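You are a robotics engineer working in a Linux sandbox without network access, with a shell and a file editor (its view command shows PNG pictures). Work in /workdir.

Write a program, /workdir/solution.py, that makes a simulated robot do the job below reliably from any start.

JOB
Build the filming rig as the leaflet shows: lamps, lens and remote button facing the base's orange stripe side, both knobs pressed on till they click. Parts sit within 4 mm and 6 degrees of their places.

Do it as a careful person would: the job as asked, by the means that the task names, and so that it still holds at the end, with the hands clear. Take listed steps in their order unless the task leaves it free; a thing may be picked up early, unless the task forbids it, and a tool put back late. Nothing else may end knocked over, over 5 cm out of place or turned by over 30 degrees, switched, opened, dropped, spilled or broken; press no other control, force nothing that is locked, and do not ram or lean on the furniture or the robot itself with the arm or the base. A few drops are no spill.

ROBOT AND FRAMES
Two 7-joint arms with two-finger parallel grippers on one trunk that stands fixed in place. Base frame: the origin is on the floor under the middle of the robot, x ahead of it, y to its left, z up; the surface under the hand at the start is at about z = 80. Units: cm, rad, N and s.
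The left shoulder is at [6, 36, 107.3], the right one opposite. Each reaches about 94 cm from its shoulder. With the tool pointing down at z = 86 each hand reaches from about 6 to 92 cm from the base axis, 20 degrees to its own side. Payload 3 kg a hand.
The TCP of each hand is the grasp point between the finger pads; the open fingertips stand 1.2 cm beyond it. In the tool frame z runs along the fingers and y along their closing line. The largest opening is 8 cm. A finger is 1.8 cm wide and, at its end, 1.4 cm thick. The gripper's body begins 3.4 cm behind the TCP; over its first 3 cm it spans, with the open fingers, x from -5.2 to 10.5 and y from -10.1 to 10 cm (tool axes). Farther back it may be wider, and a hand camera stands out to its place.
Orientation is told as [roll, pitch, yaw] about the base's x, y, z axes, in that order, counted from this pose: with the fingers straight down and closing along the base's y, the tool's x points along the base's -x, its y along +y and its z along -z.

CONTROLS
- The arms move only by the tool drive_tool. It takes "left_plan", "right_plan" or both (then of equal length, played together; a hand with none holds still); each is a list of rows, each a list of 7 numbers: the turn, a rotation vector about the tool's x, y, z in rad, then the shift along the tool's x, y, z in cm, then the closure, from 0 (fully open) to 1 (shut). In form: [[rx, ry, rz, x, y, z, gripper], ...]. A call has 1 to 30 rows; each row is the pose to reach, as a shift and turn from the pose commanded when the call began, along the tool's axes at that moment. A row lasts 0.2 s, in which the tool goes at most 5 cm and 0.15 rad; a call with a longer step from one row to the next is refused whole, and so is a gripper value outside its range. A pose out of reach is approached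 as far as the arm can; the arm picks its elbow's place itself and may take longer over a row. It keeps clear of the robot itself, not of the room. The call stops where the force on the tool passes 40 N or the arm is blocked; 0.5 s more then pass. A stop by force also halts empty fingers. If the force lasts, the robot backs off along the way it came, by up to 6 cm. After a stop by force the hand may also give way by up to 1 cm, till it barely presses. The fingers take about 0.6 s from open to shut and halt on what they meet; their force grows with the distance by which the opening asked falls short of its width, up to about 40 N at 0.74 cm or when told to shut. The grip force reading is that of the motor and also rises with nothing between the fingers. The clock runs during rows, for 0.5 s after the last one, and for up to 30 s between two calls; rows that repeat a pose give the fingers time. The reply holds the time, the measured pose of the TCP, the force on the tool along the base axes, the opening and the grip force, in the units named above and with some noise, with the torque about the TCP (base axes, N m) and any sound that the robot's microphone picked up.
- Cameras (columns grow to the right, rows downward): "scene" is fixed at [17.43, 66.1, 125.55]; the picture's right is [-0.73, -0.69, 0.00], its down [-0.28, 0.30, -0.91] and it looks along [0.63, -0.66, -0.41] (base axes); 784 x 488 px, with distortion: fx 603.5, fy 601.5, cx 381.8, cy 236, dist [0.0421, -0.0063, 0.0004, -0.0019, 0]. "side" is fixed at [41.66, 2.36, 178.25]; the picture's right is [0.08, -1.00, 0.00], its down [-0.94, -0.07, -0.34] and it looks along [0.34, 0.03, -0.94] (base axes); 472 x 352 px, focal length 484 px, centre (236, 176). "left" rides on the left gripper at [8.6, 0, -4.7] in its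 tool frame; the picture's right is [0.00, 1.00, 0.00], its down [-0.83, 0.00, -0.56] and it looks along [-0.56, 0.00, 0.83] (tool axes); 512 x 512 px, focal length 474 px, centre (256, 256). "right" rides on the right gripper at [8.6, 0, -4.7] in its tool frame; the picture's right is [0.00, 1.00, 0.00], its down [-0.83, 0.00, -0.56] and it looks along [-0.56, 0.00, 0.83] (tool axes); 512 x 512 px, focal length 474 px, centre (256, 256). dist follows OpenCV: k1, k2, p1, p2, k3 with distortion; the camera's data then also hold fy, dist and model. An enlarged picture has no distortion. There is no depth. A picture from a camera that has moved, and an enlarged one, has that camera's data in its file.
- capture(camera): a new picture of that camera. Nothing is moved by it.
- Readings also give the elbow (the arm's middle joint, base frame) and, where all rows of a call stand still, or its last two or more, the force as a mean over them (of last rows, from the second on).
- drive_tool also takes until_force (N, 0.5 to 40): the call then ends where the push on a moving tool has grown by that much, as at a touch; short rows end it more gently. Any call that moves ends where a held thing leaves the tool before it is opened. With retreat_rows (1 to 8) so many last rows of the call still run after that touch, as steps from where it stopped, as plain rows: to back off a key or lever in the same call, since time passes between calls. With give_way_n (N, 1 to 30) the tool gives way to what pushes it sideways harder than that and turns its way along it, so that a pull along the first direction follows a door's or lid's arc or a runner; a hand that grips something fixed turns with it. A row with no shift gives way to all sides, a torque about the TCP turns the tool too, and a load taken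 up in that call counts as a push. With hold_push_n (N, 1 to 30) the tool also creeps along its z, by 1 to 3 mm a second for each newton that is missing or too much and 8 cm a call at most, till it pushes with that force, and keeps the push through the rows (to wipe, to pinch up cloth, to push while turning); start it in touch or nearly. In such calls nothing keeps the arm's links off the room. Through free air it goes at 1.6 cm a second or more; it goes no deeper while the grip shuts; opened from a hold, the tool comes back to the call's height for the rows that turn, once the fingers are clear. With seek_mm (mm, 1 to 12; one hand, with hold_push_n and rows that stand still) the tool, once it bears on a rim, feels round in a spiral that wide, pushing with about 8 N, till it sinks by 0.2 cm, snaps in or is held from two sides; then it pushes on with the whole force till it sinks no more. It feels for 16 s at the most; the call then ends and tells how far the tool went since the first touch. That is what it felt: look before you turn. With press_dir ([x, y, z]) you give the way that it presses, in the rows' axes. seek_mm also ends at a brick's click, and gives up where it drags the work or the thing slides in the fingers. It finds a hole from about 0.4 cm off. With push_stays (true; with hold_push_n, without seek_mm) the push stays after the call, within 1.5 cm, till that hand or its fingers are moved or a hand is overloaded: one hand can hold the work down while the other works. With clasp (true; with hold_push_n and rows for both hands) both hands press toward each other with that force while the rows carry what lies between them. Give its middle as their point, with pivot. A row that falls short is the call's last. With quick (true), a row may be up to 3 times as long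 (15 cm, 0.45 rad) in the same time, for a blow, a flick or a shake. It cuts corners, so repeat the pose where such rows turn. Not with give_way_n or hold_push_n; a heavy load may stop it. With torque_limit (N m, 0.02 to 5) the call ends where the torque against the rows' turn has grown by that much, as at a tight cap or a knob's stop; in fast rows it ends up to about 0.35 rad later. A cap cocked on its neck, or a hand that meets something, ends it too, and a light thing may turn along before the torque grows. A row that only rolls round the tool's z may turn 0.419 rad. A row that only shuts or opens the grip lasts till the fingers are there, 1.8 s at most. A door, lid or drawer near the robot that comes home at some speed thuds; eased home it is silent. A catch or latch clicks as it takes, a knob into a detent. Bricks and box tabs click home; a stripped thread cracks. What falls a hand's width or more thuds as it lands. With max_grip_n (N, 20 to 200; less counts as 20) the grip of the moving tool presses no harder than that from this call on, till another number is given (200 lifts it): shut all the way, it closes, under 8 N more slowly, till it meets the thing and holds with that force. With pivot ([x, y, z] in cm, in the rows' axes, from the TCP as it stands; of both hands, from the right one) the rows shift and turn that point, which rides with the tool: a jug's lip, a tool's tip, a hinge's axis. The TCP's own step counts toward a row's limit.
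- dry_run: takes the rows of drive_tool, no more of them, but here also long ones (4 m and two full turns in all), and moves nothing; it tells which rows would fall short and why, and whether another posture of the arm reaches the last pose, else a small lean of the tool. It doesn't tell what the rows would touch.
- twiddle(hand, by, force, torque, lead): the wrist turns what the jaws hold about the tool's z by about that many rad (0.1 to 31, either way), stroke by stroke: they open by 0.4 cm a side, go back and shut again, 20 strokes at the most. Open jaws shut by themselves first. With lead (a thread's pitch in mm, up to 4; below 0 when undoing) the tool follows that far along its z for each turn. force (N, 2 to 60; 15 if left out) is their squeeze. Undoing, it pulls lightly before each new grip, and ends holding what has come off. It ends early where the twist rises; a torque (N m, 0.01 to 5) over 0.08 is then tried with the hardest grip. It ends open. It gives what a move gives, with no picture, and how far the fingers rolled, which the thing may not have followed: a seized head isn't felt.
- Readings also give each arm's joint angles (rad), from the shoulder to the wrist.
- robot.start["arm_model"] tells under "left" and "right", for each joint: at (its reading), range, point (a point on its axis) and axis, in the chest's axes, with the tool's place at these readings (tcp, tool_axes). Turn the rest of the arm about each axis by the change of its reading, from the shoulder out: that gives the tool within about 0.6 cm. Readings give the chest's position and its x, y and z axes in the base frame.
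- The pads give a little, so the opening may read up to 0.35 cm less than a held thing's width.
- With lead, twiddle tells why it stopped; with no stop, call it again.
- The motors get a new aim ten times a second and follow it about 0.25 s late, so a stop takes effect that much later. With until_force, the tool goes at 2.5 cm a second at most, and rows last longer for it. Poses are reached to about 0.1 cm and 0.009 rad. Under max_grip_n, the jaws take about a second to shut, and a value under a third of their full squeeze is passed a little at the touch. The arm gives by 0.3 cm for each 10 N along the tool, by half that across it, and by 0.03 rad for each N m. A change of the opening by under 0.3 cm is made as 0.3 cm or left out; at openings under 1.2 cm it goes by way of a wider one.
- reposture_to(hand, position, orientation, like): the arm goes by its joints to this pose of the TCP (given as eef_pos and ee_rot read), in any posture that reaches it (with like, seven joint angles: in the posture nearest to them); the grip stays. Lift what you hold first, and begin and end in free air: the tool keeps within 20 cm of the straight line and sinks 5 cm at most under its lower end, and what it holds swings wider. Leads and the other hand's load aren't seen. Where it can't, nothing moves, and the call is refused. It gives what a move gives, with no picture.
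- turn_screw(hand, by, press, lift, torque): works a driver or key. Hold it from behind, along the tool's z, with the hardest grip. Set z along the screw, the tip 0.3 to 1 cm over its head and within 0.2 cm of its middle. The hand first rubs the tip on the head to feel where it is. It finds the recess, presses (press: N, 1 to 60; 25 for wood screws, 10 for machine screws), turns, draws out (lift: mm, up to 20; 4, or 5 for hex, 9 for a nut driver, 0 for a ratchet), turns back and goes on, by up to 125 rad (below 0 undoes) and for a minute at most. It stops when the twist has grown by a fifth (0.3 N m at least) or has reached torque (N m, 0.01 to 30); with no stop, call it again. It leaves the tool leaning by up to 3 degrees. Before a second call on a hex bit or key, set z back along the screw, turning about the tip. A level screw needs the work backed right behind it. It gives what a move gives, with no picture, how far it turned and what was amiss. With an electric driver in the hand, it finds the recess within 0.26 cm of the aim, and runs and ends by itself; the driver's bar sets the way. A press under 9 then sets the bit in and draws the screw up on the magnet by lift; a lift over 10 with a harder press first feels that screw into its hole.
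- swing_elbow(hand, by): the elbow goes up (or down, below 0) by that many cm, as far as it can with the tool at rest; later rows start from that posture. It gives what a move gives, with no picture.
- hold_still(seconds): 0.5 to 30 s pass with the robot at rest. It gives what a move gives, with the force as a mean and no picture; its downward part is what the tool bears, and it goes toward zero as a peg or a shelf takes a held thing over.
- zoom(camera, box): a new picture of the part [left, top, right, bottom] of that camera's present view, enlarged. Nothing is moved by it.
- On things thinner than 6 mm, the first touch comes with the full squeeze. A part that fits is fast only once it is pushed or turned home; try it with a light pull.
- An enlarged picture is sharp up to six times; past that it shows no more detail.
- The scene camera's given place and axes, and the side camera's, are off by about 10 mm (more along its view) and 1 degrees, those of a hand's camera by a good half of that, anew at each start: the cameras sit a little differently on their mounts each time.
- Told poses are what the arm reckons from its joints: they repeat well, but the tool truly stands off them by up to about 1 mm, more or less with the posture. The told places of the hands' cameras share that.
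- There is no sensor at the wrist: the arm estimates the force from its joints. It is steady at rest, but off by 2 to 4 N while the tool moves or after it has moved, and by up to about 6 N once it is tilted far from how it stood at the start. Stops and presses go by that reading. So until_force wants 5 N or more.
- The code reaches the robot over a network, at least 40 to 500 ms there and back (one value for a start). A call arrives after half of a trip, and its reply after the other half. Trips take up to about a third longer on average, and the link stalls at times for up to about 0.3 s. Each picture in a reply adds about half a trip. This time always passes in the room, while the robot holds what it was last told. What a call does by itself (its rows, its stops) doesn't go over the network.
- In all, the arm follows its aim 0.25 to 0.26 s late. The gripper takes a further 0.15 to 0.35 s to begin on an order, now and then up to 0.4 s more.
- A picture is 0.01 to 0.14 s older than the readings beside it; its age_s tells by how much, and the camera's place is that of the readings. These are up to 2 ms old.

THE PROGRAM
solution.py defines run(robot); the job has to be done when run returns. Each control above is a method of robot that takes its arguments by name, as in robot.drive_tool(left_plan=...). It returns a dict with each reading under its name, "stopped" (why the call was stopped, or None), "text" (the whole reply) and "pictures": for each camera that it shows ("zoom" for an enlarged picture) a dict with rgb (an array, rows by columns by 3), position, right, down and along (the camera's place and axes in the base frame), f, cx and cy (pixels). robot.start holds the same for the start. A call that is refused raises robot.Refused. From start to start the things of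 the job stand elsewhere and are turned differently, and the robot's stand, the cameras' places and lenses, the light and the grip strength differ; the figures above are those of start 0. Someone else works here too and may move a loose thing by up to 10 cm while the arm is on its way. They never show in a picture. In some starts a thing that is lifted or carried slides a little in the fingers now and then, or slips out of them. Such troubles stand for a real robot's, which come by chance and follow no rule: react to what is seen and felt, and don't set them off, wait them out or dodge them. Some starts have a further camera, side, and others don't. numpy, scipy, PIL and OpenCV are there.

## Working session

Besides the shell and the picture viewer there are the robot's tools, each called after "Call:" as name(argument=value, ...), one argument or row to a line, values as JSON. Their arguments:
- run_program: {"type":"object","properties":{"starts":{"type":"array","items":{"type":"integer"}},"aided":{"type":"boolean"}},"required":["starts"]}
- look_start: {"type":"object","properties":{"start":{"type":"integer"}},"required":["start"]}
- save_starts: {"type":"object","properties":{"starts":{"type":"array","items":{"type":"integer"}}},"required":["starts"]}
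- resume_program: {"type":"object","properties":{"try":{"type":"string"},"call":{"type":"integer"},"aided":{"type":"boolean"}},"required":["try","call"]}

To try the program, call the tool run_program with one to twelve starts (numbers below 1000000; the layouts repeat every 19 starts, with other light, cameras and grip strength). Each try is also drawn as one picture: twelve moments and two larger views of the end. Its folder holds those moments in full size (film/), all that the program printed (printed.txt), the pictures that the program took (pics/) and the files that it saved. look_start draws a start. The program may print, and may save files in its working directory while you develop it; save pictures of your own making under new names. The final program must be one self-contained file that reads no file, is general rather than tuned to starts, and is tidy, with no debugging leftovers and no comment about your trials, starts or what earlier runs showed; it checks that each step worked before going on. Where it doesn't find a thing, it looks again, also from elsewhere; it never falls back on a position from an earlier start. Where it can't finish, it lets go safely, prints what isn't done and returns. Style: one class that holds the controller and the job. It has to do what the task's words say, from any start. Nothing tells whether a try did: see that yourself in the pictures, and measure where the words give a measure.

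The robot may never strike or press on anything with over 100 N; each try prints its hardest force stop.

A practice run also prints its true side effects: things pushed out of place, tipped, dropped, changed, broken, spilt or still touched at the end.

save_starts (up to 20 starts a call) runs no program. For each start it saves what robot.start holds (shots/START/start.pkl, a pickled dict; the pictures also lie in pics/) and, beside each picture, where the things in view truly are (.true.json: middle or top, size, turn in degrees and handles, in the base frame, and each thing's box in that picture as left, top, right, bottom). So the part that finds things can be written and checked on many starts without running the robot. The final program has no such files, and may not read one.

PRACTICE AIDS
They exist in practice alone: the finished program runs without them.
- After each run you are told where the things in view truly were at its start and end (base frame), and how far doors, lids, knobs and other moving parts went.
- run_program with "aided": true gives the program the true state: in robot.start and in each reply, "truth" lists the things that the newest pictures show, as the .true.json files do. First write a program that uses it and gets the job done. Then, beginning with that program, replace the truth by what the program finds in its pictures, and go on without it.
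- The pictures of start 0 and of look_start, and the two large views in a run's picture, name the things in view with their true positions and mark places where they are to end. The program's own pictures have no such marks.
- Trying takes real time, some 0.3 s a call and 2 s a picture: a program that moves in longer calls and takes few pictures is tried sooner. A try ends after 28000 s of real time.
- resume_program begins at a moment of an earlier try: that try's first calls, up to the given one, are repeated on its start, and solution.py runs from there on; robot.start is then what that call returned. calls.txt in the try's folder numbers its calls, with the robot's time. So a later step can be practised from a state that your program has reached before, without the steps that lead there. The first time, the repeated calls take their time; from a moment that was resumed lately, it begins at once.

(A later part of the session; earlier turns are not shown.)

```bash
cd /workdir; cat src/c_vision.py; cat dev/harness.py; cat dev/elbow.py
```

```text
# ---------------------------------------------------------------- vision

RANDOM = np.random.default_rng(0)
OUTLOOKS = unit(RANDOM.standard_normal((300, 3)))
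RESTS = turn(np.pi / 2 * np.array([0 * X, X, -X, Y, -Y, 2 * X]))
UPRIGHT, FLAT, ASKEW = RESTS[:1], RESTS[[0, 0, *range(6)]], frame(Rotation.random(500, 0).as_matrix())
ANY_LIE = [(0, FLAT), (1.8, FLAT), (0, ASKEW), (1.5, ASKEW)]
DRIFT = doubt(0.04, 0.002)


def edge_maps(gx, gy, grain):
    """A gradient with its strength, and the distance (in quarter pixels) to its ridges in each of eight directions."""
    size = np.hypot(gx, gy)
    dx, dy = (np.take_along_axis(g, size.argmax(2)[..., None], 2)[..., 0] for g in (gx, gy))
    ridges = cv2.Canny(*(np.int16(100 * g) for g in (dx, dy)), 300 * grain + 70, 450 * grain + 100, L2gradient=True)
    heading = np.arctan2(dx, -dy) * 8 / np.pi
    distance = [cv2.distanceTransform(np.uint8((ridges == 0) | (np.abs((heading - k + 4) % 8 - 4) > 1.1)),
                                      cv2.DIST_L2, 3) for k in range(8)]
    return dict(gx=gx, gy=gy, grain=grain, strength=size.max(2), distance=np.uint8(np.clip(distance, 0, 63) * 4))


def picture_from(data):
    """Prepares a picture: its edges, without fine ruled lines and soft shading, and its likeness to each colour."""
    soft = cv2.GaussianBlur(data['rgb'].astype(np.float32), (0, 0), 0.8)
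    unruled = np.sqrt(np.minimum(cv2.morphologyEx(soft, cv2.MORPH_CLOSE, np.ones((5, 5))), 1.13 * soft) + 20)
    slope = np.array([cv2.Sobel(unruled, cv2.CV_32F, *order, scale=2.75) for order in ((1, 0), (0, 1))])
    shading = np.array([cv2.GaussianBlur(g, (0, 0), 4) for g in slope])
    gx, gy = slope * np.clip(1 - (slope * shading).sum(0) / ((slope ** 2).sum(0) + 1e-6), 0, 1)
    red, green, blue = np.log(soft + 8).transpose(2, 0, 1)
    hue = np.array([red - green, blue - green, np.log(soft.max(2) / 100 + 0.08)])
    leeway = np.float32([0.05, 0.07, 0.2])[:, None, None]
    colours = [255 / (1 + (((hue - np.clip(hue, bounds[::2], bounds[1::2])) / leeway) ** 2).sum(0))
               for bounds in np.float32(COLOUR_RANGES)[..., None, None]]
    framed = np.pad(np.ones(np.subtract(red.shape, 8), bool), 4)
    return Record(**edge_maps(gx, gy, float(np.median(np.hypot(gx, gy).max(2)))), colours=np.uint8(colours),
                  brightness=np.uint8(soft.max(2)), framed=framed, free=framed, fingers=[], f=data['f'],
                  lens=np.array([[data['f'], 0, data['cx'] - 0.5], [0, data['f'], data['cy'] - 0.5], Z]))


def project(picture, points):
    """Pixels and depths of points in the robot's frame."""
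    rays = apply(inverse(picture.camera), points) @ picture.lens.T
    depth = np.maximum(rays[:, 2], 0.1)
    return rays[:, :2] / depth[:, None], depth


def cell(picture, column, row):
    """The index of a pixel in the flattened picture; what lies outside lands on the border, out of the frame."""
    height, width = picture.free.shape
    return np.int32(np.clip(row + 0.5, 0, height - 1)) * width + np.int32(np.clip(column + 0.5, 0, width - 1))


def shown(picture, points, others=()):
    """Which points does the picture show, given the other things that may stand in between?"""
    clear = picture.framed.take(cell(picture, *project(picture, points)[0].T))
    eye, target = picture.camera[:3, 3], points.mean(0) if len(points) else 0 * X
    for other in (*picture.fingers, *others):
        local = inverse(other.pose)
        aside = norm(np.cross(apply(other.pose, other.form.middle) - eye, unit(target - eye)))
        if clear.any() and aside < norm(other.form.half) + norm(points - target).max():
            clear[clear] = ~hidden(apply(local, points[clear]), apply(local, eye), other.form.solids).any(1)
    return clear


def steps_across(picture, points, tangents, reach):
    """Looks across edge samples, within reach, for the strongest steps in brightness or colour.

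    Gives how each sample's offset grows as it is moved, the pixels to a cm, and the steps' offsets and strengths.
    """
    pixels, depth = project(picture, points)
    along = unit(project(picture, points + 0.01 * tangents)[0] - pixels)
    normal, scale = along[:, ::-1] * [1, -1], picture.f / depth
    span = int(np.clip(reach * np.median(scale), 3, 40)) + 1
    grid = pixels[:, None] + np.arange(-span, span + 1)[:, None] * normal[:, None]
    grids = [np.float32(grid + k * along[:, None]) for k in (-1.5, 0, 1.5)]
    gx, gy = (sum(cv2.remap(g, at, None, cv2.INTER_LINEAR) for at in grids) / 3 for g in (picture.gx, picture.gy))
    nx, ny = normal.T[:, :, None, None]
    step, aslant = norm(gx * nx + gy * ny), norm(gx * ny - gy * nx)
    before, middle, after = step[:, :-2], step[:, 1:-1], step[:, 2:]
    peak = np.maximum(middle - 2 * aslant[:, 1:-1] - 1.5 * picture.grain, 0) * (middle > before) * (middle >= after)
    offset = np.arange(1 - span, span) + 0.5 * (before - after) / np.minimum(before - 2 * middle + after, -1e-6)
    best = np.argsort(-peak, 1)[:, :5]
    peak, offset = np.take_along_axis(peak, best, 1), np.take_along_axis(offset, best, 1)
    push = np.c_[normal, dot(normal, picture.lens[:2, 2] - pixels) / picture.f] @ picture.camera[:3, :3].T
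    return push, scale, np.where(peak > 0, offset, 0) / scale[:, None], peak / (peak + 2)


def fit(picture, form, pose, belief, others=(), reaches=(0.15, 0.08, 0.05)):
    """Draws a pose onto the picture's edges, held by the belief's pose and covariance. None if too little shows.

    A seventh unknown lets the form swell a little, so that its apparent size isn't trusted beyond its known size.
    """
    stiffness = np.diag(np.r_[np.zeros(6), (norm(form.half) / 0.02) ** 2])
    stiffness[:6, :6] = inverse(belief.cov)
    for reach in reaches:
        rows = edges_seen(form, apply(inverse(pose), picture.camera[:3, 3]))
        whole, rows = rows[:, 6].sum(), rows[shown(picture, apply(pose, rows[:, :3]), others)]
        if len(rows) < 10:
            return None
        arm, tangents, outward = np.array([rows[:, :3], rows[:, 3:6], rows[:, :3] - form.middle]) @ pose[:3, :3].T
        push, scale, offsets, strengths = steps_across(picture, arm + pose[:3, 3], tangents, 1.5 * reach)
        slopes = np.c_[push, np.cross(arm, push), dot(outward, push)]
        strain, change = np.r_[difference(pose, belief.pose), 0], np.zeros(7)
        for tightness in (1, 0.85, 0.7, 0.6, 0.5):
            width = np.maximum(reach * tightness, 1.4 / scale)[:, None]
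            votes = strengths / (1 + (2 * (offsets - (slopes @ change)[:, None]) / width) ** 2) ** 2
            best = np.arange(len(rows)), votes.argmax(1)
            weights = votes[best] * rows[:, 6] / (0.03 ** 2 + (0.7 / scale) ** 2)
            information = slopes.T @ (slopes * weights[:, None]) + stiffness
            change = np.linalg.solve(information, slopes.T @ (weights * offsets[best]) - stiffness @ strain)
        pose = nudge(pose, change)
    misses = (offsets - (slopes @ change)[:, None]) / np.maximum(0.06, 1.3 / scale)[:, None]
    edge = np.average((np.minimum(2 * strengths, 1) / (1 + misses ** 4)).max(1), weights=rows[:, 6])
    quality, strain = edge * colour_match(picture, form, pose, others), difference(pose, belief.pose)
    surprise, seen = strain @ stiffness[:6, :6] @ strain, rows[:, 6].sum()
    return Record(form=form, pose=pose, cov=inverse(information)[:6, :6], share=seen / whole, quality=quality,
                  surprise=surprise, evidence=seen * (quality - 0.3) - 0.3 * surprise)


def colour_match(picture, form, pose, others):
    """How well the faces in view have their colours, from 0.1 to 1; small marks weigh more than their area.

    Glare is excused in part, and so is a paler sheen on a thing that shows its main colour elsewhere.
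    """
    skin = skin_seen(form, apply(inverse(pose), picture.camera[:3, 3]))
    skin = skin[shown(picture, apply(pose, skin[:, :3]), others)]
    colours, cells = np.int32(skin[:, 3]), cell(picture, *project(picture, apply(pose, skin[:, :3]))[0].T)
    weights = skin[:, 4] / (np.bincount(colours, skin[:, 4])[colours] + 3) ** 0.3
    match = picture.colours.take(colours * picture.free.size + cells) / 255
    brightness = picture.brightness.take(cells)
    sheen = min(1.5 * (match @ weights) / (weights.sum() + 0.4), 0.55) * (colours == form.colour) * (form.colour < PALE)
    excuse = np.where(brightness > 215, 0.7, sheen * (brightness > 125))
    return 0.1 + 0.9 * (np.maximum(match, excuse) @ weights + 0.2) / (weights.sum() + 0.4)


def aspects(form):
    """For each outlook: 40 edge points, the same a little along their edges, and 20 skin points; and their colours."""
    def thinned(rows, count):
        total = np.cumsum(rows[:, -1]) / rows[:, -1].sum()
        return rows[np.searchsorted(total, (np.arange(count) + 0.5) / count)]

    if form.aspects is None:
        eyes = form.middle + 30 * OUTLOOKS
        edges = np.array([thinned(edges_seen(form, eye), 40) for eye in eyes])
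        skin = np.array([thinned(skin_seen(form, eye), 20) for eye in eyes])
        points = np.concatenate([edges[..., :3], edges[..., :3] + 0.05 * edges[..., 3:6], skin[..., :3]], 1)
        form.aspects = np.float32(np.insert(points, 3, 1, 2).transpose(0, 2, 1).copy()), np.int32(skin[..., 3])
    return form.aspects


def likeness(picture, form, poses, slack):
    """A quick score, from 0 to 1, of how well each pose matches the picture to within slack (cm)."""
    if len(poses) > 1000:
        return np.concatenate([likeness(picture, form, half, slack) for half in np.array_split(poses, 2)])
    points, colours = aspects(form)
    relative = inverse(picture.camera) @ poses
    outlook = (np.float32(inverse(relative)[:, :3, 3] - form.middle) @ np.float32(OUTLOOKS.T)).argmax(1)
    column, row, depth = (np.float32(picture.lens @ relative[:, :3]) @ points[outlook]).transpose(1, 0, 2)
    depth = np.maximum(depth, 1)
    column, row = column / depth, row / depth
    cells = cell(picture, column, row)
    free = picture.free.take(cells)
    heading = np.int32(np.arctan2(row[:, 40:80] - row[:, :40], column[:, 40:80] - column[:, :40]) * 8 / np.pi + 8.5) & 7
    leeway = 4 + 4 * slack * picture.f / depth[:, :40]
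    miss = picture.distance.take(heading * picture.free.size + cells[:, :40]) / leeway
    colour = picture.colours.take(colours[outlook] * picture.free.size + cells[:, 80:]) / np.float32(255)
    return (np.where(free[:, :40], 1 / (1 + miss * miss), 0.35).mean(1)
            * (0.2 + 0.8 * np.where(free[:, 80:], colour, 0.5).mean(1)))


def distinct(form, poses, scores, count, gap):
    """The best poses, none within gap of a better one."""
    marks, scores, chosen = apply(poses, form.middle + np.diag(form.half)), np.array(scores), []
    while len(chosen) < count and scores.max() > 0:
        chosen.append(scores.argmax())
        scores[norm(marks - marks[chosen[-1]]).max(1) < gap] = 0
    return poses[chosen]


def home_in(pictures, form, poses, step, count):
    """Climbs from the likeliest poses by random nudges of covariance step. Returns the distinct tops, best first."""
    poses = distinct(form, poses, sum(likeness(p, form, poses, 0.25) for p in pictures), count, 0.4)
    for size, slack in ((1, 0.2), (0.7, 0.14), (0.45, 0.1), (0.25, 0.05)):
        changes = size * RANDOM.standard_normal((len(poses), 70, 6)) @ np.linalg.cholesky(step).T
        changes[:, 0] = 0
        trials = nudge(poses[:, None], changes)
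        scores = sum(likeness(p, form, trials.reshape(-1, 4, 4), slack) for p in pictures).reshape(len(poses), -1)
        poses = trials[np.arange(len(poses)), scores.argmax(1)]
    return distinct(form, poses, scores.max(1), count, 0.15)


def observe(picture, form, belief, others=()):
    """The best fit of a form near where it is believed to be, or None if too little of that place shows."""
    first = fit(picture, form, belief.pose, belief, others, (0.3, 0.15, 0.08, 0.05))
    if first is None:
        return None
    poses = nudge(belief.pose, 1.3 * RANDOM.standard_normal((1500, 6)) @ np.linalg.cholesky(belief.cov).T)
    fits = [fit(picture, form, pose, belief, others) for pose in home_in([picture], form, poses, belief.cov / 6, 8)[:3]]
    return max([first] + [found for found in fits if found and found.surprise < 20], key=lambda found: found.evidence)


def better(best, found):
    """The found fit where it is clearly better than the best so far, else that one."""
    if not found or found.share < 0.15 or found.evidence < best.evidence:
        return best
    margin = 0.14 - 0.4 * np.clip(found.share - best.share, 0, 0.3)
    return found if found.quality > max(best.quality + margin, 0.5) else best


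def inside(thing, points):
    return within(thing.form.solids, apply(inverse(thing.pose), points))


def resting(form, picture, pixels, floor, rests):
    """Poses of the form in one of the rests on the floor (z), randomly turned, with its middle on these pixels."""
    count = len(pixels)
    rays = np.c_[pixels, np.ones(count)] @ (picture.camera[:3, :3] @ inverse(picture.lens)).T
    rest = rests[RANDOM.integers(len(rests), size=count)]
    drop = floor + np.abs(rest[:, 2, :3]) @ form.half - picture.camera[2, 3]
    middles = picture.camera[:3, 3] + rays * (drop / np.minimum(rays[:, 2], -0.2))[:, None]
    return shift(middles) @ turn(np.outer(RANDOM.uniform(0, 2 * np.pi, count), Z)) @ rest @ shift(-form.middle)


def silhouette(picture, pose, solids):
    """Which pixels do these boxes cover?"""
    mask = np.zeros(picture.free.shape, np.uint8)
    for solid in solids:
        pixels, depth = project(picture, apply(pose, solid[:3] + solid[3:] * CORNERS))
        if depth.min() > 1:
            cv2.fillConvexPoly(mask, cv2.convexHull(np.int32(pixels + 0.5)), 1)
    return mask > 0


def unexplained(picture, others):
    """The picture with its colours faded where it shows a part that is already known."""
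    known = np.zeros_like(picture.free)
    for other in others:
        if other.form.half.max() < 8:
            known |= silhouette(picture, other.pose, other.form.solids)
    return Record(**{**vars(picture), 'colours': np.where(known, picture.colours // 3, picture.colours)})


def backdrop(picture, parts):
    """Where a picture was taken from, and how strong its edges are apart from these parts."""
    covered = np.any([silhouette(picture, part.pose, part.form.solids + np.r_[0 * X, [0.3] * 3]) for part in parts], 0)
    strength = cv2.dilate(np.maximum(picture.strength - 2 * picture.grain, 0) * ~covered, np.ones((5, 5)))
    return Record(strength=strength, camera=picture.camera, lens=picture.lens, hand=picture.hand, tool=picture.tool,
                  opening=picture.opening)


def changes(picture, old, floor):
    """The picture with those edges faded that an older backdrop, taken from the same place, has too."""
    now, then = (p.lens @ (inverse(p.camera) @ shift(floor * Z))[:3, [0, 1, 3]] for p in (picture, old))
    before = cv2.warpPerspective(old.strength, now @ inverse(then), old.strength.shape[::-1])
    fresh = np.clip(1 - 1.3 * before / (picture.strength + 1e-6), 0, 1)[..., None]
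< truncated lines 256-270 >
...:
        seeds.append(scores.argmax())
        scores *= np.where(norm(middles - middles[seeds[-1]]) < 2, 0.85, 1)
        scores[seeds] = 0
    if not seeds:
        return []
    poses = home_in([picture], form, poses[seeds], stride(form), 16)
    return [Record(middle=apply(pose, form.middle), score=score, picture=picture)
            for pose, score in zip(poses, likeness(picture, form, poses, 0.1))]


def stride(form):
    return doubt((0.3, 0.3, 0.2), (0.05, 0.05, 0.35 / norm(form.half[:2])), -form.middle)


def confirm(pictures, form, pose, others):
    """Refines a guess through all pictures, and sums up how well those that ought to show it bear it out."""
    place = Record(form=form, pose=pose, cov=doubt(0.25, 0.06, -form.middle), evidence=0, quality=0)
    shares = 0.2
    for picture in pictures:
        found = fit(picture, form, place.pose, place, others, (0.25, 0.12, 0.06))
        if found and found.share > 0.2:
            place.evidence += found.evidence
            place.quality += (found.quality - place.quality) * found.share / (shares + found.share)
            shares += found.share
            if found.quality > 0.35:
                place.pose, place.cov = found.pose, found.cov + DRIFT
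    return place


def turned(form, angle):
    """Turns either way about each axis of the form's main solid; half turns may leave it looking much the same."""
    axes = np.r_[np.eye(3), -np.eye(3)][:3 if angle == np.pi else 6]
    return shift(form.solids[0, :3]) @ turn(angle * axes) @ shift(-form.solids[0, :3])


def best_of(pictures, form, poses, others, angle):
    """The best of these poses, or of the turns of that one by this angle."""
    def best(guesses):
        return max((confirm(pictures, form, pose, others) for pose in guesses), key=lambda place: place.evidence)

    pose = best(poses).pose
    return best([pose, *pose @ turned(form, angle)])


def search(pictures, form, floor, others, rests, allowed=lambda middles: middles[:, 0] > 0):
    """Places where the pictures may show the form, best first, leaving aside the other things."""
    pictures = [unexplained(picture, others) for picture in pictures]
    spots = sorted((spot for p in pictures for spot in leads(p, form, floor, rests, allowed)), key=lambda s: -s.score)
    tried, places = [], []
    for spot in spots:
        if len(places) < 6 and spot.score > 0.65 * spots[0].score and all(norm(spot.middle - t) > 1.2 for t in tried):
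            pixel, depth = project(spot.picture, spot.middle[None])
            pixels = pixel + RANDOM.standard_normal((4000, 2)) * max(0.6, form.half.max() / 8) * spot.picture.f / depth
            views = [p for p in pictures if p.free.take(cell(p, *project(p, spot.middle[None])[0].T))]
            poses = resting(form, spot.picture, pixels, floor, rests)
            poses = home_in(views or [spot.picture], form, poses, stride(form), 16)
            places.append(best_of(pictures, form, poses[:2], others, np.pi))
            tried += [spot.middle, apply(places[-1].pose, form.middle)]
    places.sort(key=lambda place: -place.evidence)
    if places and rests is not UPRIGHT:
        places[0] = best_of(pictures, form, [places[0].pose], others, 0.17)
    return places




# ================================================================ DEV HARNESS
import pickle as _pk, time as _tm, traceback as _tb
np.set_printoptions(precision=3, suppress=True, linewidth=200)
_DROPS = DROPSPEC; _ARMED = [None, 0]; _TODO = []; _RNG = [None]; _STEP = [None]
_LOG = []; _F = [None]; _B = [None]; _N = [0]
def _w(*a):
    b = _B[0]
    if _F[0]: print(f"[{b.reading.get('time_s', 0):6.1f} c{_N[0]}]", *a, file=_F[0], flush=True)
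def _snapthing(t): return dict(kind=t.kind, pose=t.pose.copy(), cov=t.cov, lost=t.lost, strayed=t.strayed, step=t.step and t.step.name)
def _state(b):
    return dict(things=[_snapthing(t) for t in b.things], floor=b.floor, mat=b.mat and b.mat.pose,
                hands=[{k: (list(v) if k == 'failures' else v if k != 'load' else v and [t is v for t in b.things].index(True)) for k, v in vars(h).items()} for h in b.hands], working=b.working and b.working.name)
class _Spy:
    def __init__(s, r): s._r = r; s.start = r.start; s.Refused = r.Refused
    def __getattr__(s, n):
        f = getattr(s._r, n)
        def g(**k):
            _N[0] += 1
            if not _B[0].__dict__.get('working') or _B[0].working.load is None: _ARMED[0] = None
            cut = n == 'drive_tool' and _ARMED[0] is not None and 'until_force' not in k
            if cut:
                key = next(a for a in k if a.endswith('_plan')); rows = k[key]
                if _ARMED[0] >= len(rows) and _ARMED[1] == 0: _ARMED[0] -= len(rows); _ARMED[1] = 1; cut = False
                else:
                    i = min(_ARMED[0], len(rows) - 1); rows = (rows + rows[-1:] * 4)[:i + 4]; _ARMED[0] = None
                    k = {**k, key: [r_[:6] + [max(0, 1 - (_B[0].working.span + 1.5) / 8) if j >= i else r_[6]] for j, r_ in enumerate(rows)]}
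                    _w('DROP', _B[0].working.load.kind, 'row', i)
            try:
                r = f(**k)
                if cut: r['stopped'] = 'the held thing left the tool'
            except Exception as e: _w('REFUSED', n, str(e)[:300]); raise
            if n == 'zoom':
                d = dict(r['pictures']['zoom']); d['jpg'] = cv2.imencode('.png', d.pop('rgb'))[1]
                _LOG.append(dict(data=d, cam=k['camera'], call=_N[0], state=_state(_B[0]), width=_B[0].reading[k['camera'] + '_grip_width'], fits=[], truth=r.get('truth')))
                _w('picture', len(_LOG) - 1)
            elif n == 'dry_run':
                if 'every row is in reach' not in r['text']: _w('dry', r['text'][:260].replace('\n', ' '))
            else:
                h = k.get('hand') or ('left' if 'left_plan' in k else 'right')
                o = {a: b for a, b in k.items() if not a.endswith('_plan') and a != 'press_dir'}
                extra = [l for l in r['text'].split('\n') if any(w in l for w in ('sound', 'heard', 'click', 'thud', 'first touch', 'short'))]
                _w(n[:5], h[0], len(k.get(h + '_plan', [])), o or '', r[h + '_eef_pos'], 'F', r[h + '_contact_force'], 'w', r[h + '_grip_width'], 'j', np.round(r[h + '_joint angles'], 1).tolist(), (r['stopped'] or '')[:50], *extra)
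            return r
        return g
def _wrap(name, after=None):
    f = getattr(RigBuilder, name)
    def g(self, *a, **k):
        t0 = _tm.process_time()
        try: r = f(self, *a, **k)
        except Exception as e:
            _w('EXC in', name, repr(e)); raise
        if after: after(self, r, _tm.process_time() - t0, *a)
        return r
    setattr(RigBuilder, name, g)
_obs = observe
def observe(picture, form, belief, others=()):
    r = _obs(picture, form, belief, others)
    kind = next((k for k, v in SHAPES.items() if v is form), 'fingers')
    if _B[0] and _B[0].mat is not None:
        d = r and difference(r.pose, belief.pose)
        _w('  obs', kind, r and f'q{r.quality:.2f} s{r.share:.2f} d{d[:3].round(2)} {np.degrees(d[3:]).round(1)} sd{np.sqrt(np.diag(r.cov))[:3].round(2)}')
        if _LOG: _LOG[-1]['fits'].append(dict(kind=kind, prior=belief.pose, cov=belief.cov, pose=r and r.pose, q=r and r.quality))
    return r
def _deg(p): return np.degrees(difference(p, np.eye(4))[3:]).round(1)
def _after_survey(b, r, t):
    _w('survey cpu', round(t), 'floor', round(b.floor, 3), 'mat', b.mat.pose[:3, 3], 'eyes', *[difference(h.eye, h.mount) for h in b.hands])
    for t in b.things: _w('  ', t.kind, 'LOST' if t.lost else (apply(t.pose, t.form.middle).round(2), _deg(t.pose)))
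def _after_plan(b, m, t, step):
    _STEP[0] = step.name
    o = [(np.degrees(bearing(m.hand, p)[0][:2]).round(), round(np.degrees(bearing(m.hand, p)[1])), round(float(spare_reach(m.hand, p)), 1)) for p in (m.part.pose @ m.alike @ m.grasp, m.place @ m.grasp)]
    _w('PLAN', step.name, m.hand.name, f'cost {m.cost:.1f} w{m.width}', '' if m.joint is step else 'STATION ' + (m.joint.name if m.joint else str(m.place[:3, 3].round())), m.grasp[:3, 3], *o[0], '->', *o[1], f'cpu {t:.1f}')
def _after_step(b, r, t, step):
    if step.name in b.rig:
        seat = b.rig[step.parent].pose @ step.seat
        d = difference(nearest_alike(step.kind, b.rig[step.name].pose, seat), seat)
        _w('DONE', step.name, d[:3].round(2), np.degrees(d[3:]).round(1), 'abs', apply(b.rig[step.name].pose, SHAPES[step.kind].middle).round(2), _deg(b.rig[step.name].pose))
def _after_find(b, r, t, part):
    _w('FOUND', part.kind, apply(part.pose, part.form.middle).round(2), _deg(part.pose), 'cpu', round(t), _true(part))
def _after_inspect(b, r, t):
    _w('INSPECTED open', [s.name for s in b.open_steps()][:3], 'lost', [t.kind for t in b.things if t.lost])
_NAMES = {'base': 'rig base', 'lamp': 'lamp head', 'battery': 'battery pack'}
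def _true(t):
    tr = _LOG and _LOG[-1]['truth']
    if not tr: return ''
    tr = tr['things'] if isinstance(tr, dict) else tr
    m = apply(t.pose, t.form.middle); c = [x for x in tr if _NAMES.get(t.kind, t.kind) in x['name']]
    if not c: return 'no truth'
    x = min(c, key=lambda x: norm(m - x['centre'])); e = m - x['centre']
    return f"err {e.round(2)} tilt {x['tilt']}/{np.degrees(np.arccos(np.clip(t.pose[2, 2], -1, 1))):.0f}" + (' BIG' if norm(e) > .45 else '')
def _after_track(b, r, t, picture, thing, *d):
    if b.mat is not None and _true(thing): _w('  trk', thing.kind, r, _true(thing))
_wrap('track', _after_track)
def _after_clasp(b, r, t, *a):
    if r and _STEP[0] in _TODO:
        _TODO.remove(_STEP[0]); _ARMED[:] = [int(_RNG[0].integers(1, 10)), 0]
_wrap('clasp', _after_clasp)
_wrap('survey', _after_survey); _wrap('plan', _after_plan); _wrap('advance', _after_step); _wrap('find_again', _after_find); _wrap('inspect', _after_inspect)
def _after_pick(b, r, t, kind, pictures, least, *a):
    if b.backdrops: _w('  pick', kind, len(pictures), least, f'cpu {t:.0f}')
_wrap('pick_out', _after_pick)
def _after_accept(b, r, t, part, place, least):
    if b.backdrops: _w('  accept' if r else '  reject', part.kind, f'q{place.quality:.2f} e{place.evidence:.0f}', apply(place.pose, part.form.middle).round(1), _true(part) if r else '')
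_wrap('accept', _after_accept)
for _n in ('drag', 'find_in_seat', 'take', 'insert', 'stand', 'press_knob', 'recover', 'set_down'): _wrap(_n, (lambda n: lambda b, r, t, *a: _w('<', n, r if isinstance(r, (bool, np.bool_)) else ''))(_n))
_init = RigBuilder.__init__
def _newinit(self, robot):
    _B[0] = self; _init(self, _Spy(robot))
    _RNG[0] = np.random.default_rng(int(robot.start['pictures']['left']['rgb'].sum()))
    if isinstance(_DROPS, int): _TODO[:] = [STEPS[i].name for i in _RNG[0].permutation(16)[:_DROPS]]
    else: _TODO[:] = _DROPS
    if _TODO: _w('to drop', _TODO)
RigBuilder.__init__ = _newinit
_RESUME = RESUMESPEC
def _restore(b, robot):
    L = _pk.load(open(f'/workdir/runs/{_RESUME[0]}/log.pkl', 'rb')); e = next(x for x in L['log'] if x['call'] == _RESUME[1]); st = e['state']
    def things(st): return [Record(kind=t['kind'], form=SHAPES[t['kind']], pose=t['pose'], cov=t['cov'], lost=t['lost'], strayed=t.get('strayed', False), step=next((s for s in STEPS if s.name == t['step']), None)) for t in st['things']]
    b.robot = _Spy(robot); b.things = things(st); b.floor = st['floor']; b.clicks = 0; b.mirages = []
    b.rig = {t.step.name: t for t in b.things if t.step}; b.rig['base'] = b.things[0]; b.racks = [t for t in b.things if t.kind.endswith('rack')]
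    b.hands = [Record(**{'failures': [], **h}) for h in st['hands']]
    for h in b.hands: h.load = None if h.load is None else b.things[h.load]
    b.working = next(h for h in b.hands if h.name == st['working']); b.mat = Record(form=SHAPES['mat'], pose=st['mat']); b.room = [b.mat, *surroundings(b.mat.pose)]
    b.reading = robot.hold_still(seconds=0.5); _N[0] = _RESUME[1] + 1
    b.robot.start = {'left_joint angles': [-0.012, -0.119, -0.005, 2.063, 0.0, 1.197, -0.017], 'right_joint angles': [0.171, -0.044, 0.082, 1.998, 0.003, 1.187, 0.251]}
    b.backdrops = []; _LOG[:] = L['log'][:13]
    for x in L['log'][:12]:
        d = dict(x['data']); d['rgb'] = cv2.imdecode(d['jpg'], 1); p = picture_from(d); p.hand = next(h for h in b.hands if h.name == x['cam']); p.opening = x['width']
        p.tool = b.camera_pose(d) @ inverse(p.hand.mount); b.backdrops.append(backdrop(b.located(p), [t for t in things(L['log'][12]['state']) if t.kind in PARTS and not t.lost]))
    b.survey = lambda: None
    _RNG[0] = np.random.default_rng(1); _TODO[:] = _DROPS or []
if _RESUME:
    def _newinit(self, robot): _B[0] = self; self.reading = {}; _restore(self, robot)
    RigBuilder.__init__ = _newinit
_run = run
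def run(robot):
    _F[0] = open('trace.txt', 'w')
    try: _run(robot)
    except Exception:
        _w(_tb.format_exc()); print('FAILED', _tb.format_exc()[-400:])
    finally:
        b = _B[0]
        _pk.dump(dict(log=_LOG, end=_state(b)), open('log.pkl', 'wb'))
        print('time', b.reading['time_s'], 'done', len(b.rig) - 1)
import sys,glob,re; sys.path.insert(0,'/workdir/dev')
import numpy as np,pickle
np.set_printoptions(precision=2,suppress=True,linewidth=200)
st=pickle.load(open('/workdir/shots/0/start.pkl','rb'))
def skew(a): return np.array([[0,-a[2],a[1]],[a[2],0,-a[0]],[-a[1],a[0],0]])
class Arm:
    def __init__(s,h):
        m=st['arm_model'][h];s.at=np.array(m['at']);s.lim=np.array(m['range'])
        s.pt=np.array(m['point'])+[0,0,107.3];s.ax=np.array(m['axis']);s.ax/=np.linalg.norm(s.ax,axis=1)[:,None]
        s.R=np.array(m['tool_axes']).T; s.p=np.array(m['tcp'])+[0,0,107.3]
    def fk(s,q):
        n=len(q);R=np.tile(np.eye(3),(n,1,1));t=np.zeros((n,3));P=[];A=[]
        for j in range(7):
            P.append(R@s.pt[j]+t);A.append(R@s.ax[j]);K=skew(s.ax[j]);d=(q[:,j]-s.at[j])[:,None,None]
            R=R@(np.eye(3)+np.sin(d)*K+(1-np.cos(d))*K@K);t=P[-1]-R@s.pt[j]
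        return R@s.R,R@s.p+t,np.stack(P,1),np.stack(A,1)
ARMS={'l':Arm('left'),'r':Arm('right')}
def feats(h,p,a):
    side=1 if h=='l' else -1; sh=np.array([6,36*side,107.3]); w=p-20.7*a-sh
    out=w*[1,1,0]; out/=np.linalg.norm(out); lat=np.cross([0,0,1],out)*side
    return np.linalg.norm(w),a@out,a@lat
if __name__=='__main__':
  for f in sorted(glob.glob('runs/0[12]*/trace.txt')):
    if f<'runs/014': continue
    plan='';worst={}
    for l in open(f):
        if 'PLAN' in l: plan=l.strip()
        m=re.search(r' drive ([lr]) .* j \[(.*?)\]',l)
        if m:
            h=m.group(1);q=np.array([[float(x) for x in m.group(2).split(',')]]);R,p,P,A=ARMS[h].fk(q)
            e=P[0,3]; d=np.hypot(max(abs(e[0])-5,0),e[1])
            if d<worst.get(plan,(99,))[0]: worst[plan]=(d,h,e,q[0],p[0],feats(h,p[0],R[0,:,2]),'blocked' in l)
    for k,v in worst.items():
        if v[0]<19: print(f[5:-10],k[8:14],f'{v[0]:.0f}',v[1],v[2].round(),v[3],v[4].round(),np.round(v[5],2),v[6],re.sub(r'.*?\] *(\[.*)cpu.*',r'\1',k[16:])[-60:])
```

```bash
cd /workdir; OMP_NUM_THREADS=1 python3 dev/elbow.py; cat dev/simplan.py; cat dev/replan.py
```

```text
016_start4 c198]  4 r [ -1.  -4. 109.] [ 2.   1.4 -1.1  1.8  0.1  0.9 -1.3] [49.  7. 80.] [65.41 -0.24  0.88] False [0.7 0.  4.3] [ 16. -18.] 41 39.8 -> [-47. -47.] 135 15.6 
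016_start4 c214]  18 r [  1. -18. 134.] [ 2.1  0.8 -2.5  2.5  0.4  1.4 -0.7] [ 40. -45. 112.] [44.14 -0.06  0.03] False [ 0. -0.] -45 24.6 -> [-0.  0.] 0 6.2 
017_start16 c121]  18 l [  0.  18. 134.] [-1.  -0.8  0.6  2.5  0.4  1.4 -0.6] [ 40.  45. 113.] [44.14 -0.04  0.01] False [  0. -15.] -180 4.4 -> [ -0. -15.] -180 3.9 
018_start8 c339]  9 l [ -1.   9. 125.] [ 2.1  0.9 -1.2  2.6  2.   0.3 -0.8] [46. 17. 85.] [34.33  0.44  0.33] False [0. 0. 5.] [-48.  29.] 59 11.0 -> [ -0. -34.] 0 43.5 
018_start8 c353]  15 l [  2.  15. 132.] [ 2.   0.9 -2.5  2.5  0.5  1.4 -0.8] [ 40.  46. 114.] [44.08  0.05  0.02] False [0. 0.] -90 35.7 -> [0. 0.] 0 13.7 
018_start8 c369]  15 l [  2.  15. 132.] [ 2.   0.9 -2.5  2.5  0.5  1.4 -0.7] [ 40.  46. 114.] [44.08  0.05  0.02] False [0. 0.] 0 29.0 -> [-0.  0.] -1 7.5 
019_start5 c657]  4 r [  7.  -4. 103.] [ 1.8  1.7 -1.6  2.  -0.3 -0.2  2. ] [ 67.   5. 102.] [57.76  0.69  0.72] False [0. 0.] -6 3.9 -> [  0. -89.] 0 15.6 
020_start13 c407]  17 r [ 20.  -8. 117.] [ 1.3  1.1 -0.8  1.5  0.7  0.9 -0. ] [62.  6. 78.] [70.73 -0.03  0.17] False [15.  4.] 89 8.3 -> [15.  1.] 90 3.6 
020_start13 c584]  19 r [  1. -19. 134.] [ 2.1  0.8 -2.6  2.5  0.4  1.4 -0.7] [ 39. -47. 114.] [44.14 -0.01 -0.02] False [  0. -87.] -180 11.2 -> [  0. -51.] -179 9.4 
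020_start13 c624]  18 r [ -1. -18. 134.] [ 2.2  0.8 -2.5  2.3  0.4  1.6 -0.4] [ 41. -37. 119.] [49.17 -0.08  0.01] False [75.  3.] -103 6.4 -> [75.  1.] -93 7.7 
020_start14 c353]  16 r [ 16. -11. 126.] [ 1.2  0.7 -0.1  1.8 -1.1  1.6 -0.6] [47.  4. 89.] [63.03 -0.36  0.91] False [0.7 0.  9.3] [ 8. -9.] 41 19.2 -> [-55. -55.] 135 19.6 
020_start7 c356]  14 r [ 14. -10. 126.] [ 1.5  0.8 -0.9  2.5  0.  -0.4  0.9] [ 55. -11.  83.] [44.35  0.52  0.43] False [0.7 0.  4.6] [-33.  30.] 48 20.8 -> [ -0. -45.] 0 33.1 
021_start42 c74] P 18 r [ 20. -10. 121.] [ 1.   0.9  0.3  1.6 -1.3  1.8 -0.6] [43. 11. 85.] [67.2  -0.38  0.9 ] False .    1.969 5.033] [14.  1.] 90 13.9 -> [-53. -53.] 135 14.2 
021_start42 c473]  13 r [ 15.  -9. 124.] [ 1.4  0.8 -0.5  1.8 -1.6  0.6 -0.7] [53. 16. 83.] [60.53  0.45  0.78] False [0.  0.  3.4] [ 17. -17.] 45 27.0 -> [ -0. -66.] 180 13.2 
021_start42 c558]  4 r [  3.  -4. 112.] [ 1.9  1.3 -1.1  1.8  0.   0.9 -1.3] [53.  4. 83.] [65.42 -0.22  0.88] False [0.7 0.  4.3] [ 16. -18.] 41 39.9 -> [-47. -47.] 135 15.5 
021_start45 c102]  5 r [ -3.  -5. 103.] [ 2.1  1.6 -1.2  2.3  2.4  0.4 -3.4] [ 55. -11.  86.] [41.67  0.66  0.5 ] False [0.  0.  3.3] [ 17. -17.] 45 39.5 -> [  0. -66.] 180 32.5 
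021_start45 c113]  4 r [  3.  -4. 104.] [ 1.9  1.6 -1.3  2.   2.2  0.3 -3.6] [63. -4. 91.] [50.53  0.7   0.53] False [ -1. -65.] 176 34.9 -> [  0. -66.] 180 25.4 
021_start45 c485]  15 l [ 16.  10. 125.] [ 1.4  0.8 -0.7  1.6 -1.4  0.6 -1. ] [ 63. -17.  98.] [65.78  0.5   0.82] False [-12.  -2.] -109 11.8 -> [ -0. -74.] -180 8.5 
021_start46 c117]  7 r [  5.  -7. 122.] [ 1.8  0.9 -0.7  1.9 -0.6  1.  -0.8] [42.  8. 81.] [62.4  -0.28  0.85] False 88  0.    4.2 ] [ 17. -17.] 45 30.8 -> [-47. -47.] 135 17.7 
021_start46 c235]  12 l [ 13.   9. 125.] [ 1.5  0.8 -0.7  1.9 -0.3  1.5 -0.7] [45. 10. 86.] [60.99 -0.7   0.61] False [0.7 0.  5.9] [-17. -17.] -45 38.1 -> [66. -0.] -90 21.1 
021_start46 c486]  16 l [ 12.  15. 131.] [-1.5 -0.6  2.   1.7  0.5  1.2  1.1] [ 56.  -5. 104.] [66.8  -0.    0.08] False [24.  3.] 89 12.4 -> [24.  2.] 90 4.1 
021_start51 c103]  13 r [ 16.  -8. 121.] [ 1.3  0.9 -0.2  1.5 -1.   1.5 -0.7] [48. 13. 86.] [69.9  -0.32  0.9 ] False 0.    1.969 5.033] [14.  1.] 90 9.3 -> [-53. -53.] 135 11.9 
021_start52 c90] P 11 l [ 10.  10. 127.] [ 1.6  0.7 -0.6  1.9 -0.8  1.2 -0.8] [47. -4. 89.] [61.73 -0.29  0.88] False   0.    4.2 ] [-24.   0.] -90 27.5 -> [ 47. -47.] -135 19.8 
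023_start135  18 l [ 19.  12. 124.] [-1.8 -0.9  2.   1.3  0.7  1.4  0.9] [ 65.  -4. 104.] [73.8  -0.02  0.1 ] False 
023_start135 c123]  15 l [  3.  15. 132.] [-1.2 -0.9  0.7  2.5  0.5  1.5 -0.8] [ 38.  45. 112.] [43.54 -0.08 -0.  ] False [-0. -7.] -180 2.1 -> [-0. -7.] -181 3.6 
023_start144 c240]  6 r [  8.  -5. 117.] [ 1.7  1.1 -0.9  2.2  0.8 -0.5 -2.2] [59. -0. 89.] [49.65  0.67  0.65] False [0.7 0.  4.6] [ 9. -7.] 50 37.6 -> [ -0. -78.] 180 21.3 
023_start144 c250]  4 r [  6.  -3. 109.] [ 1.8  1.4 -1.1  2.   0.9 -0.2 -2.2] [62.  4. 90.] [55.7   0.61  0.71] True [0.7 0.  4.6] [  2. -67.] 160 27.4 -> [ -0. -78.] 180 13.6 
023_start144 c253]  4 r [  0.  -4. 104.] [ 2.   1.6 -1.3  1.8  0.1  1.  -1.3] [55.  2. 89.] [65.27 -0.24  0.96] True [0.7 0.  4.6] [  0. -70.] 167 23.5 -> [-55. -55.] 135 14.2 
023_start144 c261]  15 r [ 14. -12. 128.] [ 1.5  0.7 -0.8  1.9  0.6  0.8 -2. ] [52.  7. 86.] [62.51  0.01  0.06] False [-0.  0.] 135 19.1 -> [-0.  0.] 0 2.9 
023_start144 c277]  4 r [  3.  -4. 109.] [ 1.9  1.4 -1.1  1.9  1.2 -0.1 -2.3] [58. 11. 90.] [56.87  0.6   0.7 ] False -0.7  0.   4.3] [  7. -15.] 41 37.0 -> [  0. -78.] 180 13.5 
023_start144 c287]  3 r [  3.  -3. 107.] [ 1.9  1.5 -1.2  2.   0.8 -0.1 -2.1] [61.  7. 92.] [56.74  0.58  0.76] False 0.7 -0.   4.3] [  0. -72.] 166 18.5 -> [  0. -78.] 180 21.2 
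023_start144 c290]  4 r [  3.  -4. 104.] [ 1.9  1.6 -1.3  1.9  0.7  0.  -2. ] [62. 11. 94.] [59.9   0.57  0.78] False 0.7 -0.   4.3] [  0. -74.] 171 20.4 -> [  0. -78.] 180 13.5 
023_start144 c293]  4 r [  3.  -4. 104.] [ 1.9  1.6 -1.3  2.   0.7 -0.1 -2. ] [63.  7. 95.] [57.16  0.6   0.78] True 0.7 -0.   4.3] [ -0. -76.] 173 18.4 -> [  0. -78.] 180 21.2 
023_start144 c296]  4 r [  3.  -4. 104.] [ 1.9  1.6 -1.3  1.9  0.6 -0.  -2. ] [62. 11. 93.] [60.27  0.57  0.79] False 0.7 -0.   4.3] [  1. -77.] 177 21.0 -> [  0. -78.] 180 13.5 
023_start144 c299]  4 r [  3.  -4. 104.] [ 1.9  1.6 -1.3  2.   0.6 -0.1 -2. ] [62.  7. 94.] [57.54  0.6   0.78] True 0.7 -0.   4.3] [  1. -78.] 178 18.6 -> [  0. -78.] 180 21.2 
023_start144 c302]  4 r [  3.  -4. 104.] [ 1.9  1.6 -1.3  1.9  0.6 -0.  -2. ] [62. 11. 93.] [60.27  0.57  0.79] False 0.7 -0.   4.3] [  1. -78.] 178 20.6 -> [  0. -78.] 180 13.5 
023_start144 c305]  4 r [  3.  -4. 104.] [ 1.9  1.6 -1.3  2.   0.6 -0.1 -2. ] [62.  7. 94.] [57.54  0.6   0.78] False 0.7 -0.   4.3] [ -0. -78.] 178 18.3 -> [  0. -78.] 180 21.2 
023_start144 c308]  4 r [  3.  -4. 104.] [ 1.9  1.6 -1.3  1.9  0.5  0.  -1.9] [62. 12. 92.] [60.58  0.56  0.79] False 0.7 -0.   4.3] [ -0. -78.] 179 20.1 -> [  0. -78.] 180 13.5 
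023_start144 c311]  4 r [  3.  -4. 104.] [ 1.9  1.6 -1.3  2.   0.5 -0.1 -1.9] [62.  8. 93.] [57.86  0.6   0.78] True 0.7 -0.   4.3] [ -1. -78.] 179 17.9 -> [  0. -78.] 180 21.2 
023_start144 c314]  12 r [ 16.  -5. 108.] [ 1.5  1.5 -1.4  1.3  0.3  0.1 -1.9] [ 72.  22. 103.] [71.55  0.71  0.68] False [  1. -78.] 179 20.1 -> [ -1. -78.] 179 6.1 
023_start144 c337]  4 r [ -0.  -4. 107.] [ 2.   1.5 -1.2  1.8  0.   1.  -1.3] [53.  3. 86.] [65.28 -0.26  0.95] False  -0.009  4.325] [ -1. -76.] 179 6.2 -> [-54. -54.] 135 14.4 
023_start148 c300]  17 r [ 20.  -8. 117.] [ 1.1  1.  -0.   1.2 -0.3  0.8  1.2] [44. 33. 83.] [75.68  0.15  0.22] False [  1. -17.] 5 4.3 -> [-0.  4.] 0 11.2 
023_start151 c285]  16 l [ 16.  12. 127.] [ 1.3  0.7 -0.4  1.8 -0.2  1.3 -0.6] [43. -2. 83.] [64.38 -0.55  0.4 ] False [0.62 0.   1.45] [ -3. -24.] -8 44.3 -> [43. -0.] -90 14.1 
"""plans the whole job offline for a layout, from nominal places"""
import sys; sys.path.insert(0,'/workdir/dev')
from off import *
import json
ST=load('008_start3')['end']
NAMES={'rig base':'base','lamp head':'lamp','battery pack':'battery','camera cradle':'cradle','pocket camera':'camera','stick microphone':'microphone','microphone windshield':'windshield','shutter remote':'remote','lamp knob':'knob'}
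def nominal(base):
    b=builder(ST); B=shift([*base,80.5]); b.things=[]; b.rig={}; b.floor=80.5
    def add(k,p): b.things.append(Record(kind=k,form=SHAPES[k],pose=B@shift(p),cov=doubt(.05,.005),lost=False,step=None)); return b.things[-1]
    b.rig['base']=add('base',(0,0,0)); b.racks=[add('narrow rack',(-1,20.5,0)),add('wide rack',(-2,-21.5,0))]
    for k,p in [('long post',(-10,20.5,.4)),('long post',(2,20.5,.4)),('short post',(-4,20.5,.4)),('microphone',(8,20.5,.4)),('lamp',(-10,29,0)),('lamp',(0,29,0)),('cradle',(9.5,31,0)),('knob',(-10,36,0)),('knob',(-4,36,0)),('battery',(-10.5,-30,0)),('battery',(-10.5,-36,0)),('camera',(-2,-33,0)),('windshield',(6.5,-33,0)),('remote',(-8.5,-21.5,.4)),('blue filter',(-2,-21.5,.4)),('orange filter',(4.5,-21.5,.4))]: add(k,p)
    b.mat=Record(form=SHAPES['mat'],pose=B@shift([-.8,0,0]),lost=False); b.room=[b.mat,*surroundings(b.mat.pose)]
    return b
import time
def go(b,steps=STEPS):
    for st in steps:
        for _ in range(4):
            t0=time.process_time()
            moves=b.moves_for([p for p in b.things if p.kind==st.kind and not p.step],st)
            if not moves: print('  ',st.name,'NONE'); p=[p for p in b.things if p.kind==st.kind and not p.step][0]; p.pose=b.rig[st.parent].pose@st.seat; break
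            m=moves[0]; p=m.part
            o=[(np.degrees(bearing(m.hand,t)[0][:2]).round(),round(np.degrees(bearing(m.hand,t)[1])),round(float(spare_reach(m.hand,t)),1), round(float(clearance(t[None],hand_form(m.width,m.width+1.2),b.known(p)+b.room)[0]),2)) for t in (p.pose@m.alike@m.grasp,m.place@m.grasp)]
            print(f'   {st.name:14s}',m.hand.name[0],f'{m.cost:4.1f} w{m.width}','' if m.joint is st else 'STATION '+(m.joint.name if m.joint else str(m.place[:3,3].round())),m.grasp[:3,3].round(2),*o[0],'->',*o[1],f'cpu {time.process_time()-t0:.1f}')
            p.pose=m.place
            if m.joint is st: break
        p.step=st; b.rig[st.name]=p; p.pose=b.rig[st.parent].pose@st.seat
if __name__=='__main__':
    for a in sys.argv[1:]:
        print(a); go(nominal([float(x) for x in a.split(',')]))
"""replan.py RUN CALL STEP: plans on offline from the state of the first picture after that call"""
import sys; sys.path.insert(0,'/workdir/dev')
from simplan import *
L=load(sys.argv[1])
for call in sys.argv[2].split(','):
    e=next(x for x in L['log'] if x['call']>int(call)); b=builder(e['state']); st=next(s for s in STEPS if s.name==sys.argv[3])
    print(call,[(apply(p.pose,p.form.middle).round(1),p.pose[:3,2].round(2)) for p in b.things if p.kind==st.kind and not p.step])
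    for _ in range(4):
        t0=time.process_time()
        moves=b.moves_for([p for p in b.things if p.kind==st.kind and not p.step],st)
        if not moves: print('NONE'); break
        m=moves[0]; p=m.part
        o=[(np.degrees(bearing(m.hand,t)[0][:2]).round(),round(np.degrees(bearing(m.hand,t)[1])),round(float(spare_reach(m.hand,t)),1), round(float(clearance(t[None],hand_form(m.width,m.width+1.2),b.known(p)+b.room)[0]),2)) for t in (p.pose@m.alike@m.grasp,m.place@m.grasp)]
        print(f'   {st.name:14s}',m.hand.name[0],f'{m.cost:4.1f} w{m.width}','' if m.joint is st else 'STATION '+(m.joint.name if m.joint else str(m.place[:3,3].round())+str(m.place[2,2].round(2))),m.grasp[:3,3].round(2),*o[0],'->',*o[1],f'cpu {time.process_time()-t0:.1f}')
        p.pose=m.place
        if m.joint is st: break
        if not m.joint:
            mid=apply(p.pose,p.form.middle); p.pose=levelled(p,np.r_[mid[:2],b.support(mid)])
```

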